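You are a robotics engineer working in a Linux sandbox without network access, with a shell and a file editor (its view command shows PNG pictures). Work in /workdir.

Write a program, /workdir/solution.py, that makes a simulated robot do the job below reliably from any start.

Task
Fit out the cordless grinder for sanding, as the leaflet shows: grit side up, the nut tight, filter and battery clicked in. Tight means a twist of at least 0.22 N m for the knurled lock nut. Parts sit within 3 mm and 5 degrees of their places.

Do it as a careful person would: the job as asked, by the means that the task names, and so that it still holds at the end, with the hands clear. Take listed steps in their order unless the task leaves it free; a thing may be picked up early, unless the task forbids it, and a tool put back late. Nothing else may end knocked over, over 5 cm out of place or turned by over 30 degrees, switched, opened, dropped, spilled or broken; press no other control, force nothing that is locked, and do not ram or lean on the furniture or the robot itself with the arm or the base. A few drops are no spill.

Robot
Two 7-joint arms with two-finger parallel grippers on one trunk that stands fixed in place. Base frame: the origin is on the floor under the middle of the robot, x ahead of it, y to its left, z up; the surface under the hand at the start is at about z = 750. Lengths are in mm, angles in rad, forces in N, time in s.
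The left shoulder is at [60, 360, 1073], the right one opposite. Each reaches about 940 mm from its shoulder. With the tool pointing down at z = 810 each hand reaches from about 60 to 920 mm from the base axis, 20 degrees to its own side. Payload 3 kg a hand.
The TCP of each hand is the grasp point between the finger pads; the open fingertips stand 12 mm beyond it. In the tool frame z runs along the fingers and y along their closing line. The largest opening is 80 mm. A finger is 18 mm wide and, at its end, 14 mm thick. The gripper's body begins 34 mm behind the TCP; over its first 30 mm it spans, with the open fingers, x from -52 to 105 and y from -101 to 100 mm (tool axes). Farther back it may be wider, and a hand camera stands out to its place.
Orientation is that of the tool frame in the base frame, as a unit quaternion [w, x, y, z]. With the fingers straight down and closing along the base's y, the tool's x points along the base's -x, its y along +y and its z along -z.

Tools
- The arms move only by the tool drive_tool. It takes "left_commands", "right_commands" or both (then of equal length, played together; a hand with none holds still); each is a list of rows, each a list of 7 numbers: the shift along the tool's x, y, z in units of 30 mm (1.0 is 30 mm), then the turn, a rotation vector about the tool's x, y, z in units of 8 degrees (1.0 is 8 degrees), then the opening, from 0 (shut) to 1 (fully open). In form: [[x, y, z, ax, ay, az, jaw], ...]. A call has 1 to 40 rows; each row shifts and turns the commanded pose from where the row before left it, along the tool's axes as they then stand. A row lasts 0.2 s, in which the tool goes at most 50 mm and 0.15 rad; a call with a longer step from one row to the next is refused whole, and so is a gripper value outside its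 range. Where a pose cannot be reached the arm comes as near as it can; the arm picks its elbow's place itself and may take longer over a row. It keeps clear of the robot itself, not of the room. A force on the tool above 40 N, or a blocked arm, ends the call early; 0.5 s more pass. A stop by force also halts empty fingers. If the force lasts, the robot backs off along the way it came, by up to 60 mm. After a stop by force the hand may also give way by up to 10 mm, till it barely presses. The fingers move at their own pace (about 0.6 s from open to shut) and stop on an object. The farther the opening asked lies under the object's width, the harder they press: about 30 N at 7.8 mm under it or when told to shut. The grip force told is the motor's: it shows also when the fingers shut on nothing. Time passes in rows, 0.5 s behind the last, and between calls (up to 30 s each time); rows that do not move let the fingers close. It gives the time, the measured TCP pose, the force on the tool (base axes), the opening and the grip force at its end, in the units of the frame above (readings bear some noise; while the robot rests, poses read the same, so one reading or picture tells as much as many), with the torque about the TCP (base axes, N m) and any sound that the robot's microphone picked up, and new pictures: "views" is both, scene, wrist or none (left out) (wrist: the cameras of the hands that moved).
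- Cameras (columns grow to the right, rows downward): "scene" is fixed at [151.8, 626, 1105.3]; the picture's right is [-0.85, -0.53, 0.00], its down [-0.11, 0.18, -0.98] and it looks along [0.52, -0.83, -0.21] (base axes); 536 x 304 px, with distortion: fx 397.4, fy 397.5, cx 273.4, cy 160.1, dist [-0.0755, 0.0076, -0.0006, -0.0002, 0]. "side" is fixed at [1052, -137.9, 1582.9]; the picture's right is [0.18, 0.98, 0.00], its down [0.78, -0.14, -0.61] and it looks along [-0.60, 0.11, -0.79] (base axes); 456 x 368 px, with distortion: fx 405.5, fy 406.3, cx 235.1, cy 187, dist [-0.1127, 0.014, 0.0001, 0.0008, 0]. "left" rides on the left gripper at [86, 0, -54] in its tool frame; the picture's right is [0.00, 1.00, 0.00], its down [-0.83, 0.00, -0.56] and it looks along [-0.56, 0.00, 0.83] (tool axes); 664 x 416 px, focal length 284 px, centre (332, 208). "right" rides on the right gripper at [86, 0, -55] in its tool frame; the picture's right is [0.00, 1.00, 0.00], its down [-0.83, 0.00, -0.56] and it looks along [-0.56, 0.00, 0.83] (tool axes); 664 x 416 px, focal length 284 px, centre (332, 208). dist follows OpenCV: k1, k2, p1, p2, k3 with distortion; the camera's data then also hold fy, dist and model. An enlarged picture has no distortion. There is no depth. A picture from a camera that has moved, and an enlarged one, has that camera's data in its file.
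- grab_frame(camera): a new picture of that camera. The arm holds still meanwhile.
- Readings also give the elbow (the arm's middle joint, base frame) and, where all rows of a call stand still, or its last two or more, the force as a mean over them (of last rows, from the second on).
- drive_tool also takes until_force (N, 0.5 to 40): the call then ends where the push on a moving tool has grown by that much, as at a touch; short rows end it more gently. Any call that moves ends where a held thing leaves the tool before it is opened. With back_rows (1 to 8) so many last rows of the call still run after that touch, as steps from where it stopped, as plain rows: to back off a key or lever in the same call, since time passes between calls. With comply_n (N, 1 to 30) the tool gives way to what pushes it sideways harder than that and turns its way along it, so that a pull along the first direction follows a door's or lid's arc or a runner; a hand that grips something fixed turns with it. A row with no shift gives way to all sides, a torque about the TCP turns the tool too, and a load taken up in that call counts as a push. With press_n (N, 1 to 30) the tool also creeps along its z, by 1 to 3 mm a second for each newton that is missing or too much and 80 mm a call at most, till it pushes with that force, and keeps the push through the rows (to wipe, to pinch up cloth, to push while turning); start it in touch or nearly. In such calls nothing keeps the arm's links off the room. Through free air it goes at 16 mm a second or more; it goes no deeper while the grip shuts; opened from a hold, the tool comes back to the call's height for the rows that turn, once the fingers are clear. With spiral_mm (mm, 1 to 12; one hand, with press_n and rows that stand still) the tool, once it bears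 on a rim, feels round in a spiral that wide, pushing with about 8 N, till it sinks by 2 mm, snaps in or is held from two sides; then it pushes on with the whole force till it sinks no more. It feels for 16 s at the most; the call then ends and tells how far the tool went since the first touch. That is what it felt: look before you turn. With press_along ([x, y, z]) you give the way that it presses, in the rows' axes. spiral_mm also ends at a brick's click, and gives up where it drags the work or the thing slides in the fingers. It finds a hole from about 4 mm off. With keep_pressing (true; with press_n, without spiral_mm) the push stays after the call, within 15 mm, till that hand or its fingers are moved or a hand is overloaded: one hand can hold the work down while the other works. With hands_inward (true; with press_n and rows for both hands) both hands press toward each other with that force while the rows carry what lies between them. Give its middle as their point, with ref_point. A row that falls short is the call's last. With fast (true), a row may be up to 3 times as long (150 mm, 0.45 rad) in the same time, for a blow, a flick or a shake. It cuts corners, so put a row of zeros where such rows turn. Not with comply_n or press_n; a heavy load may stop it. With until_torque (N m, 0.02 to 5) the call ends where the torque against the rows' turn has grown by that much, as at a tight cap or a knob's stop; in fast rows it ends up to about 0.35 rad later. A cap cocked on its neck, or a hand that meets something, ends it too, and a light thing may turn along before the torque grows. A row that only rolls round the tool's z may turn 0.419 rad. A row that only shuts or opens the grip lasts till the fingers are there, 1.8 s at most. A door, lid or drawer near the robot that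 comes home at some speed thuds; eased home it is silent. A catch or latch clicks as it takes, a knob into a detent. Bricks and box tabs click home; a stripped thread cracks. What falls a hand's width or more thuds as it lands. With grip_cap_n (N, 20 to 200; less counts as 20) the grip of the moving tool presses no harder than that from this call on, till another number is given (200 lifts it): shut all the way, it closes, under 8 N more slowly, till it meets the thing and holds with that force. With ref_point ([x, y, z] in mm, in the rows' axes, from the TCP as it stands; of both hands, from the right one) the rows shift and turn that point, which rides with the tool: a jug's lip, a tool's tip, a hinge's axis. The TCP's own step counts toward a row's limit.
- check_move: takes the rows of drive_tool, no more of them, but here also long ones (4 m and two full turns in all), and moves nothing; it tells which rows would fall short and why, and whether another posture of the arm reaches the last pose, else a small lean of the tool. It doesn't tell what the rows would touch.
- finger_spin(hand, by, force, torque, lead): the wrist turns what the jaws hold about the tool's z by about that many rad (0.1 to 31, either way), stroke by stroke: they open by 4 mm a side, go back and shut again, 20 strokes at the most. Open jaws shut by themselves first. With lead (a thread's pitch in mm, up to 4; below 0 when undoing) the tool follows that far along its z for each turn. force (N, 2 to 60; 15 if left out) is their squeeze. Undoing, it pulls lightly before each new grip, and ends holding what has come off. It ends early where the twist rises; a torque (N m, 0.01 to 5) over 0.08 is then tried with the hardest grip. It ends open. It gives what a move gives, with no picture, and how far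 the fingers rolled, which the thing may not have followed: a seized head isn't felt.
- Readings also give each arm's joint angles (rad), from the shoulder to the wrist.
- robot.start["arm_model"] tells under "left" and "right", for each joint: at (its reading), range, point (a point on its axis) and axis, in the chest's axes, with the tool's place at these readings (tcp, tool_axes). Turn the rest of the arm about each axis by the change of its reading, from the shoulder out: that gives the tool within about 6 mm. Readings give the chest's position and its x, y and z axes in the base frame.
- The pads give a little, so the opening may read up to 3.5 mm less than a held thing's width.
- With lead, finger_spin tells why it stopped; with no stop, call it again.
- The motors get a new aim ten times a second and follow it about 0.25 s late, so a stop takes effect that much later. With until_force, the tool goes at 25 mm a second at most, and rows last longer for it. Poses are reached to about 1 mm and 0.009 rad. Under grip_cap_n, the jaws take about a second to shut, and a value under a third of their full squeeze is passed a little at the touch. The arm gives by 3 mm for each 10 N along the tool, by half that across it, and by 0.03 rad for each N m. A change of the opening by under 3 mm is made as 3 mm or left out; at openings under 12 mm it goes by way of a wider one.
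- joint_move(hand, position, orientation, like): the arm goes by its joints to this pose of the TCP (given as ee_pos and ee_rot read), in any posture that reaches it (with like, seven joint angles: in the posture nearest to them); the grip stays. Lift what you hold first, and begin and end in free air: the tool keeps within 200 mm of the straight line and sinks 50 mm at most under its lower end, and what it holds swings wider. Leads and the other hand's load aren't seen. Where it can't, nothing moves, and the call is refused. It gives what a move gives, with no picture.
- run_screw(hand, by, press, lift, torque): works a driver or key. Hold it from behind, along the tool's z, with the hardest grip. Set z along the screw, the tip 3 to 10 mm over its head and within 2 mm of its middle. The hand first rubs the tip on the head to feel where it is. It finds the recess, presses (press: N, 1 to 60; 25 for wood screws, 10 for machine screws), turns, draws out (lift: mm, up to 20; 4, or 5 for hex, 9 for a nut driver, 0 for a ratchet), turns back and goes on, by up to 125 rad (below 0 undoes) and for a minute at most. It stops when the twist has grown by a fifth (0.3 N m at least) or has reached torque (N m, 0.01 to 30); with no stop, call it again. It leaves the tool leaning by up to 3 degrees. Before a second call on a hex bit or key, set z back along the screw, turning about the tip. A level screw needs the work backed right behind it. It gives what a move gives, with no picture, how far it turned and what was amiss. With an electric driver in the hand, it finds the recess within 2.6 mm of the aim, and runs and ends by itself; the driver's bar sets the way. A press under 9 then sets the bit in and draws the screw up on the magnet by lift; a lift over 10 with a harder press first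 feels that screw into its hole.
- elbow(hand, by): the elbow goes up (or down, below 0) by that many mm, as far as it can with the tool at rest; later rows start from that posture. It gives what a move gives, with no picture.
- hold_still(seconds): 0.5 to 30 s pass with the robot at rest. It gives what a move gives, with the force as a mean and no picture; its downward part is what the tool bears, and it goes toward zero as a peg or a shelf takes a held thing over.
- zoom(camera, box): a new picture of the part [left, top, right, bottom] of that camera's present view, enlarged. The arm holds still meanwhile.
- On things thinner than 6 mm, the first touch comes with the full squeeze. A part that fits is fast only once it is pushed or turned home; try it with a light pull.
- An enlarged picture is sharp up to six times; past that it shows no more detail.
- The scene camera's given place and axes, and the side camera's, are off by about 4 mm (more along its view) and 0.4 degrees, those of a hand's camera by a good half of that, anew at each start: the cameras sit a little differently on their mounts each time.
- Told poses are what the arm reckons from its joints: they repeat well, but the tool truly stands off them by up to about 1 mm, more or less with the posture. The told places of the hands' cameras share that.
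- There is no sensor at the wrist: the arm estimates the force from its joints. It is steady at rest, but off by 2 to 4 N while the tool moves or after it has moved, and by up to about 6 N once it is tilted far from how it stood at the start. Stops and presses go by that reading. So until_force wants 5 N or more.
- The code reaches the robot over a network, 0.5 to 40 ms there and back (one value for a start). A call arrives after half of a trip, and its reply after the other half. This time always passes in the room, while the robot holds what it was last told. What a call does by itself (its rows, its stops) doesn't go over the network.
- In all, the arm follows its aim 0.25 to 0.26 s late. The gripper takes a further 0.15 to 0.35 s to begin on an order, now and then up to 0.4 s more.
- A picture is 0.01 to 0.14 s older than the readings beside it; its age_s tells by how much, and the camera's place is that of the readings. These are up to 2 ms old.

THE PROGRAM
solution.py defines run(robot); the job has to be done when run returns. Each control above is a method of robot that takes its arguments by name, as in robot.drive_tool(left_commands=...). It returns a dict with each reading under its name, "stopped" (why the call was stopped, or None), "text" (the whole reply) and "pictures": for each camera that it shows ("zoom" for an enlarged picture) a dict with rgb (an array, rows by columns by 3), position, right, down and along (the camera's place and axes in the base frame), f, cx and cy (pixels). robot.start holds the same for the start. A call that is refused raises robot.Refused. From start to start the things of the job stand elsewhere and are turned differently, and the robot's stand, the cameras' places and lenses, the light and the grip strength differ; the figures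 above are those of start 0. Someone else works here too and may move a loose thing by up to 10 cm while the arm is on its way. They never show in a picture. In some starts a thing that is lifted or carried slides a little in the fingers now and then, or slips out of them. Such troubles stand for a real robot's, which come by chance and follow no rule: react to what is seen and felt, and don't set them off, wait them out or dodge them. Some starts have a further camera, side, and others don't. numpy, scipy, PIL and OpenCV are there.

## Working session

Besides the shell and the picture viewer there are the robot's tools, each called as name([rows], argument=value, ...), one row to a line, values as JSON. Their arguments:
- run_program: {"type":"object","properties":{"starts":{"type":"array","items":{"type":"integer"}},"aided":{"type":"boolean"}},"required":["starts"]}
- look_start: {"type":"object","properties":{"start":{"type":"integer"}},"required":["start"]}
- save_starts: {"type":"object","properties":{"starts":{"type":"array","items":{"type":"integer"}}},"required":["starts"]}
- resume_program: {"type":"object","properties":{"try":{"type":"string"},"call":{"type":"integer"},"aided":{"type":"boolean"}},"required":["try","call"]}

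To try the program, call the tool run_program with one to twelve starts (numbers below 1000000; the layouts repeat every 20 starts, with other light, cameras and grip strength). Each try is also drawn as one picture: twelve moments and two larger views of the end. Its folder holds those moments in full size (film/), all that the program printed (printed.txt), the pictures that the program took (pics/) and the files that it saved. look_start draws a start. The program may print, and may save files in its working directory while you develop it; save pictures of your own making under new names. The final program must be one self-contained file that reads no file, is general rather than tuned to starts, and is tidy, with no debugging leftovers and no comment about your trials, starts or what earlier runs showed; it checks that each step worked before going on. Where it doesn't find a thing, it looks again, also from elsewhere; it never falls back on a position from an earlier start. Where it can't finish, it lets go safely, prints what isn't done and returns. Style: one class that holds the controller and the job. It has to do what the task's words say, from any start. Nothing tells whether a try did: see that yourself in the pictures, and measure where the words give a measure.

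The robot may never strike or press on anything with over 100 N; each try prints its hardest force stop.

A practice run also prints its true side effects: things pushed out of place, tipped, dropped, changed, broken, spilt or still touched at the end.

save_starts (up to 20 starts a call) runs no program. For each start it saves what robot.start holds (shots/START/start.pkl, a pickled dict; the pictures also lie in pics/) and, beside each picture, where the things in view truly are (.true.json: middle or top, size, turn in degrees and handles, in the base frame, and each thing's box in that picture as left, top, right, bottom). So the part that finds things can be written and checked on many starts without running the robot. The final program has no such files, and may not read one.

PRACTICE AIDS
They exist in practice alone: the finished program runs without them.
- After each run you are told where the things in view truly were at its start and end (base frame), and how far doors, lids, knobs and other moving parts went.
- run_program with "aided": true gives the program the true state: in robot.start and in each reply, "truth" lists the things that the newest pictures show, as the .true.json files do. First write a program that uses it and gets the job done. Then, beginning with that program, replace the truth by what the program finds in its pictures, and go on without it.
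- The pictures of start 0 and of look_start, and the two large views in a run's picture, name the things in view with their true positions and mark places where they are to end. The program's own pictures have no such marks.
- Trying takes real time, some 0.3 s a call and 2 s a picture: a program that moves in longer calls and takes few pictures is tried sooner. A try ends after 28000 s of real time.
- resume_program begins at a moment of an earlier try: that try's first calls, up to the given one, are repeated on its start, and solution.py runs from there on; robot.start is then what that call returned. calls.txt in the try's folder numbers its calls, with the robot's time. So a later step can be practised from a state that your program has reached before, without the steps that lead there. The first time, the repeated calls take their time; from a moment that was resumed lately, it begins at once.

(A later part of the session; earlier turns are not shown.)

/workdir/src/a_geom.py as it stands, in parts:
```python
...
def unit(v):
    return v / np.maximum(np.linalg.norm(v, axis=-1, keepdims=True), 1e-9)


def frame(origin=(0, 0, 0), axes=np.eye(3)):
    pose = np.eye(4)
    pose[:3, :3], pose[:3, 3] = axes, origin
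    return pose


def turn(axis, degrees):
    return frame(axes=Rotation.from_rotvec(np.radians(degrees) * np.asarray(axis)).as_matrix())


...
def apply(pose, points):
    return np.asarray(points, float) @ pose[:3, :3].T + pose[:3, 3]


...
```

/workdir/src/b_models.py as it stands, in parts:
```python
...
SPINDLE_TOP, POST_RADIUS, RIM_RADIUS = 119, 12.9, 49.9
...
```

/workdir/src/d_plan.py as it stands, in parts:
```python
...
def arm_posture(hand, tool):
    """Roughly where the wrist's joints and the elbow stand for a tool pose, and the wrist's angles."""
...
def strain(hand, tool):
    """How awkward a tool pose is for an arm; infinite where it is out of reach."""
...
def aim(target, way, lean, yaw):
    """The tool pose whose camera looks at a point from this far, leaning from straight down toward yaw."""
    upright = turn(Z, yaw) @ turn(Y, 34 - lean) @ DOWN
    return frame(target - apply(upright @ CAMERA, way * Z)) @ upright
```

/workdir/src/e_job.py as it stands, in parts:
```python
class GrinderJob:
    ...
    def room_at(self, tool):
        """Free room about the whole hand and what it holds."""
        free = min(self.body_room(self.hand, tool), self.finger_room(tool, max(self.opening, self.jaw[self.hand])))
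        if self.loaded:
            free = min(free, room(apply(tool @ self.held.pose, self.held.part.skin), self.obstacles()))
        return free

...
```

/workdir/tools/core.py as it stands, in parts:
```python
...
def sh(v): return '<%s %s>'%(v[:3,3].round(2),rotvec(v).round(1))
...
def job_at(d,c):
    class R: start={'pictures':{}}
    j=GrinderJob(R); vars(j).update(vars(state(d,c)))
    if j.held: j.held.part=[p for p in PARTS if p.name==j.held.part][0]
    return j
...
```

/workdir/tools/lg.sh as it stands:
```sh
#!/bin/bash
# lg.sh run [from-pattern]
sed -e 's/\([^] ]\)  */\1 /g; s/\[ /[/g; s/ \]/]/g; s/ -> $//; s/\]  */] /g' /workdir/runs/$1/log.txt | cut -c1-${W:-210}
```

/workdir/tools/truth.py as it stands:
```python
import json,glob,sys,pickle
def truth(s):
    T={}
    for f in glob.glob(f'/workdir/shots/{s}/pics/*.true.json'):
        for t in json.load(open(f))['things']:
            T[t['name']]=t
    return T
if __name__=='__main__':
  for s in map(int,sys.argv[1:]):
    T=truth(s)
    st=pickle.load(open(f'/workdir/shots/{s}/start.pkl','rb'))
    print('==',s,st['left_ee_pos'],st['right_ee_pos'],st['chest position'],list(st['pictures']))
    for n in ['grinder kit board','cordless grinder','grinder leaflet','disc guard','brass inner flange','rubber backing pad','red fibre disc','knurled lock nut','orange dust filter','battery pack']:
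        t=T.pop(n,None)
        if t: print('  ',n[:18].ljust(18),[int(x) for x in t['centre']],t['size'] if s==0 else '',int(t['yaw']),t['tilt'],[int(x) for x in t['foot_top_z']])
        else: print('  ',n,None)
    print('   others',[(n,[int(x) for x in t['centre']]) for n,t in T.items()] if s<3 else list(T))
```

run_program(starts=[40,42,44,46,47,48,49,52,57,58])

```text
start 40: the program ran to its end; ended at 413 s after 640 calls; force stops 0; side effects: none; picture: runs/038_start40/film.png
truly, at the start (base frame, mm): disc guard middle [710.0, 147.0, 785.0], turned -90.0 degrees; brass inner flange middle [466.0, -22.0, 764.0], turned 73.0 degrees; rubber backing pad middle [715.0, 0.0, 803.0], turned -90.0 degrees; red fibre disc middle [715.0, -135.0, 805.0], turned -90.0 degrees; knurled lock nut middle [642.0, -319.0, 774.0], turned 103.0 degrees; orange dust filter middle [710.0, -285.0, 793.0], turned -90.0 degrees; battery pack middle [576.0, 182.0, 792.0], turned 100.0 degrees; used sanding disc middle [535.0, 405.0, 851.0], turned -90.0 degrees; grinder pad middle [535.0, 405.0, 844.0], turned to 0.0 degrees (shut 0.0, open 360.0); cordless grinder middle [604.0, -71.0, 833.0], turned -90.0 degrees; flat file middle [605.0, 325.0, 752.0], turned 3.0 degrees; laminate chip middle [390.0, -365.0, 751.0], turned -30.0 degrees; angle grinder middle [656.0, 405.0, 786.0], turned 180.0 degrees; glue spreader middle [575.0, 555.0, 1021.0], turned -65.0 degrees; cut-off glue bottle middle [575.0, 555.0, 885.0], turned -90.0 degrees; grinder kit board middle [720.0, -85.0, 785.0], turned -90.0 degrees
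truly, at the end (base frame, mm): disc guard middle [605.0, -161.0, 857.0], turned -89.0 degrees; brass inner flange middle [466.0, -21.0, 764.0], turned 73.0 degrees; rubber backing pad middle [715.0, 0.0, 803.0], turned -90.0 degrees; red fibre disc middle [715.0, -135.0, 805.0], turned -90.0 degrees; knurled lock nut middle [642.0, -319.0, 774.0], turned 103.0 degrees; orange dust filter middle [710.0, -285.0, 793.0], turned -90.0 degrees; battery pack middle [576.0, 182.0, 792.0], turned 101.0 degrees; cordless grinder middle [604.0, -70.0, 833.0], turned -90.0 degrees; glue spreader middle [575.0, 555.0, 1021.0], turned -65.0 degrees; grinder kit board middle [720.0, -85.0, 785.0], turned -90.0 degrees; used sanding disc middle [535.0, 405.0, 851.0], turned -90.0 degrees; grinder pad middle [535.0, 405.0, 844.0], turned to 0.0 degrees (shut 0.0, open 360.0); laminate chip middle [390.0, -365.0, 751.0], turned -30.0 degrees; cut-off glue bottle middle [575.0, 555.0, 885.0], turned -90.0 degrees; flat file middle [605.0, 325.0, 752.0], turned 3.0 degrees; angle grinder middle [656.0, 405.0, 786.0], turned 180.0 degrees
truly, parts that move: grinder pad turns from 0 (shut) to 360 (open) degrees: 0 at the start, 0 to 0 on the way, 0 at the end
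Fitting the flange: no free way for the right hand.
Trouble: no free way for the right hand.
Trouble: no free way for the right hand.
Trouble: no free way for the right hand.
Fitting the flange: no free way for the right hand.
Fitting the flange: no free way for the right hand.
Fitting the flange: no free way for the right hand.
Fitting the flange: no free way for the right hand.
Fitting the flange: no free way for the right hand.
Fitting the flange: no free way for the right hand.
Fitting the flange: no free way for the right hand.
Trouble: the flange could not be fitted.
Trouble: no free way for the right hand.
Not in place: flange, backing pad, fibre disc, lock nut, filter, battery.

start 42: the program ran to its end; ended at 1446 s after 1074 calls; force stops 0; side effects: none; picture: runs/038_start42/film.png
truly, at the start (base frame, mm): disc guard middle [710.0, 297.0, 785.0], turned -90.0 degrees; brass inner flange middle [521.0, -192.0, 772.0], turned 108.0 degrees; rubber backing pad middle [715.0, 150.0, 803.0], turned -90.0 degrees; red fibre disc middle [715.0, 15.0, 805.0], turned -90.0 degrees; knurled lock nut middle [630.0, -136.0, 774.0], turned 57.0 degrees; orange dust filter middle [710.0, -135.0, 793.0], turned -90.0 degrees; battery pack middle [647.0, 402.0, 784.0], turned 90.0 degrees; used sanding disc middle [535.0, 555.0, 851.0], turned -90.0 degrees; grinder pad middle [535.0, 555.0, 844.0], turned to 0.0 degrees (shut 0.0, open 360.0); glue spreader middle [575.0, 705.0, 1021.0], turned -65.0 degrees; flat file middle [605.0, 475.0, 752.0], turned 3.0 degrees; angle grinder middle [656.0, 555.0, 786.0], turned 180.0 degrees; cordless grinder middle [604.0, 79.0, 833.0], turned -90.0 degrees; cut-off glue bottle middle [575.0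, 705.0, 885.0], turned -90.0 degrees; laminate chip middle [720.0, -250.0, 751.0], turned 50.0 degrees; laminate chip middle [475.0, 635.0, 751.0], turned -65.0 degrees
truly, at the end (base frame, mm): disc guard middle [613.0, -3.0, 858.0], turned -93.0 degrees; brass inner flange middle [613.0, -25.0, 856.0], turned 179.0 degrees; rubber backing pad middle [614.0, -23.0, 868.0], turned -108.0 degrees; red fibre disc middle [613.0, -24.0, 876.0], turned -28.0 degrees; knurled lock nut middle [613.0, -24.0, 882.0], turned 151.0 degrees; orange dust filter middle [618.0, 126.0, 831.0], turned -92.0 degrees; battery pack middle [681.0, 234.0, 797.0], turned 178.0 degrees; used sanding disc middle [535.0, 555.0, 851.0], turned -90.0 degrees; grinder pad middle [535.0, 555.0, 844.0], turned to 0.0 degrees (shut 0.0, open 360.0); glue spreader middle [575.0, 705.0, 1021.0], turned -65.0 degrees
truly, parts that move: grinder pad turns from 0 (shut) to 360 (open) degrees: 0 at the start, 0 to 0 on the way, 0 at the end; spindle lock button slides from 0 (shut) to 4 (open) mm: -0 at the start, -0 to -0 on the way, -0 at the end
Fitting the battery: the battery has shifted too far in the fingers.
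Fitting the battery: the battery does not click in.
Trouble: the battery is not to be seen in the fingers.
Trouble: the battery has shifted too far in the fingers.
Trouble: the battery has shifted too far in the fingers.
Trouble: the battery has shifted too far in the fingers.
Fitting the battery: the left hand fell short by 43 mm.
Trouble: the left hand fell short by 45 mm.
Fitting the battery: no grip serves for fitting the battery.
Fitting the battery: no grip serves for fitting the battery.
Fitting the battery: no grip serves for fitting the battery.
Fitting the battery: no grip serves for fitting the battery.
Fitting the battery: no grip serves for fitting the battery.
Trouble: the battery could not be fitted.
Not in place: battery.

start 44: the program ran to its end; ended at 562 s after 235 calls; force stops 0; side effects: none; picture: runs/038_start44/film.png
truly, at the start (base frame, mm): disc guard middle [710.0, 147.0, 785.0], turned -90.0 degrees; brass inner flange middle [539.0, -24.0, 772.0], turned 80.0 degrees; rubber backing pad middle [715.0, 0.0, 803.0], turned -90.0 degrees; red fibre disc middle [715.0, -135.0, 805.0], turned -90.0 degrees; knurled lock nut middle [676.0, -211.0, 774.0], turned 2.0 degrees; orange dust filter middle [710.0, -285.0, 793.0], turned -90.0 degrees; battery pack middle [595.0, 251.0, 774.0], turned 80.0 degrees; glue spreader middle [575.0, 555.0, 1021.0], turned -65.0 degrees; used sanding disc middle [535.0, 405.0, 851.0], turned -90.0 degrees; grinder pad middle [535.0, 405.0, 844.0], turned to 0.0 degrees (shut 0.0, open 360.0); cut-off glue bottle middle [575.0, 555.0, 885.0], turned -90.0 degrees; angle grinder middle [656.0, 405.0, 786.0], turned 180.0 degrees; cordless grinder middle [604.0, -71.0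, 833.0], turned -90.0 degrees; grinder switch middle [633.0, 439.0, 780.0], slid to 0.0 (shut 0.0, open 11.0); flat file middle [605.0, 325.0, 752.0], turned 3.0 degrees; grinder kit board middle [720.0, -85.0, 785.0], turned -90.0 degrees
truly, at the end (base frame, mm): disc guard middle [605.0, -161.0, 857.0], turned -90.0 degrees; brass inner flange middle [605.0, -180.0, 856.0], turned 55.0 degrees; rubber backing pad middle [604.0, -180.0, 868.0], turned 3.0 degrees; red fibre disc middle [564.0, -340.0, 769.0], turned 164.0 degrees; knurled lock nut middle [676.0, -211.0, 774.0], turned 2.0 degrees; orange dust filter middle [710.0, -285.0, 793.0], turned -90.0 degrees; battery pack middle [595.0, 251.0, 774.0], turned 80.0 degrees; glue spreader middle [575.0, 555.0, 1021.0], turned -65.0 degrees; used sanding disc middle [535.0, 405.0, 851.0], turned -90.0 degrees; grinder pad middle [535.0, 405.0, 844.0], turned to 0.0 degrees (shut 0.0, open 360.0); cut-off glue bottle middle [575.0, 555.0, 885.0], turned -90.0 degrees; laminate chip middle [475.0, 485.0, 751.0], turned -65.0 degrees; angle grinder middle [656.0, 405.0, 786.0], turned 180.0 degrees; laminate chip middle [390.0, -365.0, 751.0], turned -30.0 degrees
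truly, parts that move: grinder pad turns from 0 (shut) to 360 (open) degrees: 0 at the start, 0 to 0 on the way, 0 at the end; grinder switch slides from 0 (shut) to 11 (open) mm: 0 at the start, 0 to 0 on the way, 0 at the end
Fitting the fibre disc: no free way for the left hand.
Fitting the fibre disc: no free way for the left hand.
Fitting the fibre disc: no free way for the left hand.
Fitting the fibre disc: no free way for the left hand.
Fitting the fibre disc: no free way for the left hand.
Fitting the fibre disc: no free way for the left hand.
Fitting the fibre disc: no free way for the left hand.
Fitting the fibre disc: no free way for the left hand.
Trouble: the fibre disc could not be fitted.
Not in place: fibre disc, lock nut, filter, battery.

start 46: the program ran to its end; ended at 661 s after 375 calls; force stops 0; side effects: none; picture: runs/038_start46/film.png
truly, at the start (base frame, mm): disc guard middle [692.0, 247.0, 771.0], turned -5.0 degrees; brass inner flange middle [537.0, 38.0, 772.0], turned -94.0 degrees; rubber backing pad middle [715.0, 0.0, 803.0], turned -90.0 degrees; red fibre disc middle [715.0, -135.0, 805.0], turned -90.0 degrees; knurled lock nut middle [676.0, -225.0, 774.0], turned 58.0 degrees; orange dust filter middle [710.0, -285.0, 793.0], turned -90.0 degrees; battery pack middle [600.0, 277.0, 778.0], turned 93.0 degrees; used sanding disc middle [535.0, 405.0, 851.0], turned -90.0 degrees; grinder pad middle [535.0, 405.0, 844.0], turned to 0.0 degrees (shut 0.0, open 360.0); glue spreader middle [575.0, 555.0, 1021.0], turned -65.0 degrees; cordless grinder middle [604.0, -71.0, 833.0], turned -90.0 degrees; grinder leaflet middle [866.0, -85.0, 901.0], turned -90.0 degrees; grinder kit board middle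 [720.0, -85.0, 785.0], turned -90.0 degrees; cut-off glue bottle middle [575.0, 555.0, 885.0], turned -90.0 degrees; flat file middle [605.0, 325.0, 752.0], turned 3.0 degrees; angle grinder middle [656.0, 405.0, 786.0], turned 180.0 degrees
truly, at the end (base frame, mm): disc guard middle [606.0, -162.0, 857.0], turned -90.0 degrees; brass inner flange middle [606.0, -180.0, 856.0], turned -96.0 degrees; rubber backing pad middle [606.0, -180.0, 868.0], turned 3.0 degrees; red fibre disc middle [605.0, -181.0, 876.0], turned 11.0 degrees; knurled lock nut middle [676.0, -226.0, 774.0], turned 58.0 degrees; orange dust filter middle [710.0, -286.0, 793.0], turned -90.0 degrees; battery pack middle [605.0, -342.0, 796.0], turned -90.0 degrees; glue spreader middle [575.0, 555.0, 1021.0], turned -65.0 degrees; used sanding disc middle [535.0, 405.0, 851.0], turned -90.0 degrees; grinder pad middle [535.0, 405.0, 844.0], turned to 0.0 degrees (shut 0.0, open 360.0); cut-off glue bottle middle [575.0, 555.0, 885.0], turned -90.0 degrees; laminate chip middle [475.0, 485.0, 751.0], turned -65.0 degrees; angle grinder middle [656.0, 405.0, 786.0], turned 180.0 degrees; grinder switch middle [633.0, 439.0, 780.0], slid to 0.0 (shut 0.0, open 11.0); laminate chip middle [390.0, -365.0, 751.0], turned -30.0 degrees; laminate chip middle [490.0, 575.0, 751.0], turned 30.0 degrees
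truly, parts that move: grinder pad turns from 0 (shut) to 360 (open) degrees: 0 at the start, 0 to 0 on the way, 0 at the end; grinder switch slides from 0 (shut) to 11 (open) mm: 0 at the start, 0 to 0 on the way, 0 at the end
Fitting the lock nut: there is no room to grip the lock nut.
Fitting the lock nut: the fingers did not get hold of the lock nut.
Fitting the lock nut: the fingers did not get hold of the lock nut.
Fitting the lock nut: the fingers did not get hold of the lock nut.
Fitting the lock nut: the fingers did not get hold of the lock nut.
Fitting the lock nut: the fingers did not get hold of the lock nut.
Fitting the lock nut: the fingers did not get hold of the lock nut.
Fitting the lock nut: the fingers did not get hold of the lock nut.
Trouble: the lock nut could not be fitted.
Not in place: lock nut, filter, battery.

start 47: the program ran to its end; ended at 533 s after 199 calls; force stops 0; side effects: none; picture: runs/038_start47/film.png
truly, at the start (base frame, mm): disc guard middle [710.0, 147.0, 785.0], turned -90.0 degrees; brass inner flange middle [443.0, -348.0, 754.0], turned 110.0 degrees; rubber backing pad middle [715.0, 0.0, 803.0], turned -90.0 degrees; red fibre disc middle [715.0, -135.0, 805.0], turned -90.0 degrees; knurled lock nut middle [718.0, -228.0, 774.0], turned -110.0 degrees; orange dust filter middle [710.0, -285.0, 792.0], turned -90.0 degrees; battery pack middle [594.0, 197.0, 792.0], turned 107.0 degrees; used sanding disc middle [535.0, 405.0, 851.0], turned -90.0 degrees; grinder pad middle [535.0, 405.0, 844.0], turned to 0.0 degrees (shut 0.0, open 360.0); glue spreader middle [575.0, 555.0, 1021.0], turned -65.0 degrees; angle grinder middle [656.0, 405.0, 786.0], turned 180.0 degrees; flat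 file middle [605.0, 325.0, 752.0], turned 3.0 degrees; grinder switch middle [633.0, 439.0, 780.0], slid to 0.0 (shut 0.0, open 11.0); cut-off glue bottle middle [575.0, 555.0, 885.0], turned -90.0 degrees; cordless grinder middle [604.0, -71.0, 833.0], turned -90.0 degrees; laminate chip middle [390.0, -365.0, 751.0], turned -30.0 degrees
truly, at the end (base frame, mm): disc guard middle [605.0, -162.0, 857.0], turned -90.0 degrees; brass inner flange middle [606.0, -180.0, 856.0], turned 112.0 degrees; rubber backing pad middle [605.0, -180.0, 868.0], turned 1.0 degrees; red fibre disc middle [616.0, -345.0, 769.0], turned 134.0 degrees; knurled lock nut middle [718.0, -228.0, 774.0], turned -110.0 degrees; orange dust filter middle [710.0, -285.0, 793.0], turned -90.0 degrees; battery pack middle [569.0, 149.0, 792.0], turned -81.0 degrees; used sanding disc middle [535.0, 405.0, 851.0], turned -90.0 degrees; angle grinder middle [656.0, 405.0, 786.0], turned 180.0 degrees; grinder switch middle [633.0, 439.0, 780.0], slid to 0.0 (shut 0.0, open 11.0); laminate chip middle [390.0, -365.0, 751.0], turned -30.0 degrees
truly, parts that move: grinder pad turns from 0 (shut) to 360 (open) degrees: 0 at the start, 0 to 0 on the way, 0 at the end; grinder switch slides from 0 (shut) to 11 (open) mm: 0 at the start, 0 to 0 on the way, 0 at the end
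Fitting the fibre disc: no free way for the left hand.
Fitting the fibre disc: no free way for the left hand.
Fitting the fibre disc: no free way for the left hand.
Fitting the fibre disc: no free way for the left hand.
Fitting the fibre disc: no free way for the left hand.
Fitting the fibre disc: no free way for the left hand.
Fitting the fibre disc: no free way for the left hand.
Fitting the fibre disc: no free way for the left hand.
Trouble: the fibre disc could not be fitted.
Not in place: fibre disc, lock nut, filter, battery.

start 48: the program ran to its end; ended at 955 s after 465 calls; force stops 0; side effects: none; picture: runs/038_start48/film.png
truly, at the start (base frame, mm): disc guard middle [710.0, 297.0, 785.0], turned -90.0 degrees; brass inner flange middle [441.0, 147.0, 754.0], turned -27.0 degrees; rubber backing pad middle [715.0, 150.0, 803.0], turned -90.0 degrees; red fibre disc middle [715.0, 15.0, 805.0], turned -90.0 degrees; knurled lock nut middle [571.0, -99.0, 774.0], turned -23.0 degrees; orange dust filter middle [710.0, -135.0, 793.0], turned -90.0 degrees; battery pack middle [652.0, 405.0, 783.0], turned 60.0 degrees; used sanding disc middle [535.0, 555.0, 851.0], turned -90.0 degrees; grinder pad middle [535.0, 555.0, 844.0], turned to 0.0 degrees (shut 0.0, open 360.0); glue spreader middle [575.0, 705.0, 1021.0], turned -65.0 degrees; cordless grinder middle [604.0, 79.0, 833.0], turned -90.0 degrees; grinder leaflet middle [866.0, 65.0, 901.0], turned -90.0 degrees; flat file middle [605.0, 475.0, 752.0], turned 3.0 degrees; laminate chip middle [720.0, -250.0, 751.0], turned 50.0 degrees; angle grinder middle [656.0, 555.0, 786.0], turned -180.0 degrees; grinder kit board middle [720.0, 65.0, 785.0], turned -90.0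 degrees
truly, at the end (base frame, mm): disc guard middle [605.0, -12.0, 857.0], turned -91.0 degrees; brass inner flange middle [605.0, -29.0, 856.0], turned -144.0 degrees; rubber backing pad middle [604.0, -30.0, 868.0], turned 14.0 degrees; red fibre disc middle [605.0, -29.0, 876.0], turned 90.0 degrees; knurled lock nut middle [605.0, -30.0, 883.0], turned -27.0 degrees; orange dust filter middle [605.0, 120.0, 831.0], turned -90.0 degrees; battery pack middle [605.0, 196.0, 822.0], turned -90.0 degrees; used sanding disc middle [535.0, 555.0, 851.0], turned -90.0 degrees; grinder pad middle [535.0, 555.0, 844.0], turned to 0.0 degrees (shut 0.0, open 360.0); glue spreader middle [575.0, 705.0, 1021.0], turned -65.0 degrees
truly, parts that move: grinder pad turns from 0 (shut) to 360 (open) degrees: 0 at the start, 0 to 0 on the way, 0 at the end
The grinder is fitted out.

start 49: the program ran to its end; ended at 959 s after 530 calls; force stops 0; side effects: none; picture: runs/038_start49/film.png
truly, at the start (base frame, mm): disc guard middle [663.0, 296.0, 785.0], turned -180.0 degrees; brass inner flange middle [443.0, -10.0, 754.0], turned 172.0 degrees; rubber backing pad middle [715.0, 100.0, 803.0], turned -90.0 degrees; red fibre disc middle [715.0, -35.0, 805.0], turned -90.0 degrees; knurled lock nut middle [636.0, -158.0, 774.0], turned 147.0 degrees; orange dust filter middle [710.0, -185.0, 792.0], turned -90.0 degrees; battery pack middle [565.0, 269.0, 792.0], turned -141.0 degrees; used sanding disc middle [535.0, 505.0, 851.0], turned -90.0 degrees; grinder pad middle [535.0, 505.0, 844.0], turned to 0.0 degrees (shut 0.0, open 360.0); cordless grinder middle [604.0, 29.0, 833.0], turned -90.0 degrees; glue spreader middle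 [575.0, 655.0, 1021.0], turned -65.0 degrees; laminate chip middle [720.0, -300.0, 751.0], turned 50.0 degrees; flat file middle [605.0, 425.0, 752.0], turned 3.0 degrees; laminate chip middle [390.0, -265.0, 751.0], turned -30.0 degrees; angle grinder middle [656.0, 505.0, 786.0], turned 180.0 degrees; grinder kit board middle [720.0, 15.0, 785.0], turned -90.0 degrees
truly, at the end (base frame, mm): disc guard middle [604.0, -61.0, 857.0], turned -90.0 degrees; brass inner flange middle [604.0, -79.0, 856.0], turned -117.0 degrees; rubber backing pad middle [605.0, -79.0, 868.0], turned -65.0 degrees; red fibre disc middle [604.0, -79.0, 876.0], turned 28.0 degrees; knurled lock nut middle [604.0, -79.0, 882.0], turned 133.0 degrees; orange dust filter middle [605.0, 71.0, 831.0], turned -90.0 degrees; battery pack middle [605.0, 146.0, 822.0], turned -90.0 degrees; glue spreader middle [575.0, 655.0, 1021.0], turned -65.0 degrees; used sanding disc middle [535.0, 505.0, 851.0], turned -90.0 degrees; grinder pad middle [535.0, 505.0, 844.0], turned to 0.0 degrees (shut 0.0, open 360.0); cut-off glue bottle middle [575.0, 655.0, 885.0], turned -90.0 degrees; angle grinder middle [656.0, 505.0, 786.0], turned 180.0 degrees
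truly, parts that move: grinder pad turns from 0 (shut) to 360 (open) degrees: 0 at the start, 0 to 0 on the way, 0 at the end; grinder switch slides from 0 (shut) to 11 (open) mm: 0 at the start, 0 to 0 on the way, 0 at the end
Fitting the lock nut: the lock nut slipped out of the fingers.
Fitting the lock nut: the lock nut slipped out of the fingers.
Fitting the lock nut: the lock nut is no longer where it was.
The grinder is fitted out.

start 52: the program ran to its end; ended at 621 s after 263 calls; force stops 0; side effects: none; picture: runs/038_start52/film.png
truly, at the start (base frame, mm): disc guard middle [580.0, 239.0, 774.0], turned 93.0 degrees; brass inner flange middle [491.0, -279.0, 772.0], turned -45.0 degrees; rubber backing pad middle [715.0, 0.0, 803.0], turned -90.0 degrees; red fibre disc middle [715.0, -135.0, 805.0], turned -90.0 degrees; knurled lock nut middle [640.0, -252.0, 774.0], turned -164.0 degrees; orange dust filter middle [710.0, -285.0, 793.0], turned -90.0 degrees; battery pack middle [565.0, 147.0, 806.0], turned -90.0 degrees; used sanding disc middle [535.0, 405.0, 851.0], turned -90.0 degrees; grinder pad middle [535.0, 405.0, 844.0], turned to 0.0 degrees (shut 0.0, open 360.0); glue spreader middle [575.0, 555.0, 1021.0], turned -65.0 degrees; flat file middle [605.0, 325.0, 752.0], turned 3.0 degrees; angle grinder middle [656.0, 405.0, 786.0], turned 180.0 degrees; cordless grinder middle [604.0, -71.0, 833.0], turned -90.0 degrees; cut-off glue bottle middle [575.0, 555.0, 885.0], turned -90.0 degrees; laminate chip middle [475.0, 485.0, 751.0], turned -65.0 degrees; grinder kit board middle [720.0, -85.0, 785.0], turned -90.0 degrees
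truly, at the end (base frame, mm): disc guard middle [605.0, -162.0, 857.0], turned -90.0 degrees; brass inner flange middle [605.0, -181.0, 856.0], turned -53.0 degrees; rubber backing pad middle [606.0, -181.0, 868.0], turned 1.0 degrees; red fibre disc middle [557.0, -342.0, 769.0], turned 164.0 degrees; knurled lock nut middle [640.0, -253.0, 774.0], turned -164.0 degrees; orange dust filter middle [710.0, -286.0, 793.0], turned -90.0 degrees; battery pack middle [565.0, 146.0, 806.0], turned -90.0 degrees; glue spreader middle [575.0, 555.0, 1021.0], turned -65.0 degrees; used sanding disc middle [535.0, 405.0, 851.0], turned -90.0 degrees; grinder pad middle [535.0, 405.0, 844.0], turned to 0.0 degrees (shut 0.0, open 360.0); cut-off glue bottle middle [575.0, 555.0, 885.0], turned -90.0 degrees; angle grinder middle [656.0, 405.0, 786.0], turned 180.0 degrees; laminate chip middle [390.0, -365.0, 751.0], turned -30.0 degrees
truly, parts that move: grinder pad turns from 0 (shut) to 360 (open) degrees: 0 at the start, 0 to 0 on the way, 0 at the end
Fitting the fibre disc: no free way for the left hand.
Fitting the fibre disc: no free way for the left hand.
Fitting the fibre disc: no free way for the left hand.
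Fitting the fibre disc: no free way for the left hand.
Fitting the fibre disc: no free way for the left hand.
Fitting the fibre disc: no free way for the left hand.
Fitting the fibre disc: no free way for the left hand.
Fitting the fibre disc: no free way for the left hand.
Trouble: the fibre disc could not be fitted.
Not in place: fibre disc, lock nut, filter, battery.

start 57: the program ran to its end; ended at 918 s after 449 calls; force stops 0; side effects: none; picture: runs/038_start57/film.png
truly, at the start (base frame, mm): disc guard middle [710.0, 147.0, 785.0], turned -90.0 degrees; brass inner flange middle [437.0, -192.0, 754.0], turned 162.0 degrees; rubber backing pad middle [715.0, 0.0, 803.0], turned -90.0 degrees; red fibre disc middle [715.0, -135.0, 805.0], turned -90.0 degrees; knurled lock nut middle [628.0, -280.0, 774.0], turned 170.0 degrees; orange dust filter middle [710.0, -285.0, 793.0], turned -90.0 degrees; battery pack middle [618.0, 250.0, 782.0], turned 82.0 degrees; used sanding disc middle [535.0, 405.0, 851.0], turned -90.0 degrees; grinder pad middle [535.0, 405.0, 844.0], turned to 0.0 degrees (shut 0.0, open 360.0); angle grinder middle [656.0, 405.0, 786.0], turned -180.0 degrees; flat file middle [605.0, 325.0, 752.0], turned 3.0 degrees; cordless grinder middle [604.0, -71.0, 833.0], turned -90.0 degrees; grinder switch middle [633.0, 439.0, 780.0], slid to 0.0 (shut 0.0, open 11.0); cut-off glue bottle middle [575.0, 555.0, 885.0], turned -90.0 degrees; laminate chip middle [390.0, -365.0, 751.0], turned -30.0 degrees; laminate chip middle [475.0, 485.0, 751.0], turned -65.0 degrees
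truly, at the end (base frame, mm): disc guard middle [605.0, -161.0, 857.0], turned -91.0 degrees; brass inner flange middle [605.0, -180.0, 856.0], turned 117.0 degrees; rubber backing pad middle [604.0, -180.0, 868.0], turned 34.0 degrees; red fibre disc middle [604.0, -179.0, 876.0], turned 62.0 degrees; knurled lock nut middle [605.0, -180.0, 882.0], turned 96.0 degrees; orange dust filter middle [605.0, -30.0, 831.0], turned -90.0 degrees; battery pack middle [605.0, 46.0, 822.0], turned -90.0 degrees; used sanding disc middle [535.0, 405.0, 851.0], turned -90.0 degrees; grinder pad middle [535.0, 405.0, 844.0], turned to 0.0 degrees (shut 0.0, open 360.0); laminate chip middle [475.0, 485.0, 751.0], turned -65.0 degrees; angle grinder middle [656.0, 405.0, 786.0], turned -180.0 degrees; grinder switch middle [633.0, 439.0, 780.0], slid to 0.0 (shut 0.0, open 11.0); laminate chip middle [390.0, -365.0, 751.0], turned -30.0 degrees
truly, parts that move: grinder pad turns from 0 (shut) to 360 (open) degrees: 0 at the start, 0 to 0 on the way, 0 at the end; grinder switch slides from 0 (shut) to 11 (open) mm: 0 at the start, 0 to 0 on the way, 0 at the end; spindle lock button slides from 0 (shut) to 4 (open) mm: -0 at the start, -0 to -0 on the way, -0 at the end
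The grinder is fitted out.

start 58: the program ran to its end; ended at 793 s after 426 calls; force stops 0; side effects: none; picture: runs/038_start58/film.png
truly, at the start (base frame, mm): disc guard middle [760.0, 347.0, 785.0], turned -90.0 degrees; brass inner flange middle [510.0, 68.0, 754.0], turned -55.0 degrees; rubber backing pad middle [765.0, 200.0, 803.0], turned -90.0 degrees; red fibre disc middle [765.0, 65.0, 805.0], turned -90.0 degrees; knurled lock nut middle [632.0, -64.0, 774.0], turned -170.0 degrees; orange dust filter middle [760.0, -85.0, 793.0], turned -90.0 degrees; battery pack middle [658.0, 362.0, 792.0], turned 166.0 degrees; used sanding disc middle [585.0, 605.0, 851.0], turned -90.0 degrees; grinder pad middle [585.0, 605.0, 844.0], turned to 0.0 degrees (shut 0.0, open 360.0); cordless grinder middle [654.0, 129.0, 833.0], turned -90.0 degrees
truly, at the end (base frame, mm): disc guard middle [655.0, 37.0, 857.0], turned -91.0 degrees; brass inner flange middle [656.0, 19.0, 856.0], turned -59.0 degrees; rubber backing pad middle [656.0, 19.0, 868.0], turned 18.0 degrees; red fibre disc middle [654.0, 19.0, 876.0], turned 33.0 degrees; knurled lock nut middle [655.0, 19.0, 882.0], turned -180.0 degrees; orange dust filter middle [655.0, 169.0, 831.0], turned -90.0 degrees; battery pack middle [655.0, 244.0, 822.0], turned -91.0 degrees; used sanding disc middle [585.0, 605.0, 851.0], turned -90.0 degrees; grinder pad middle [585.0, 605.0, 844.0], turned to 0.0 degrees (shut 0.0, open 360.0); glue spreader middle [625.0, 755.0, 1021.0], turned -65.0 degrees
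truly, parts that move: grinder pad turns from 0 (shut) to 360 (open) degrees: 0 at the start, 0 to 0 on the way, 0 at the end
Fitting the guard: the guard slipped out of the fingers.
Fitting the battery: the battery slipped out of the fingers.
The grinder is fitted out.
```

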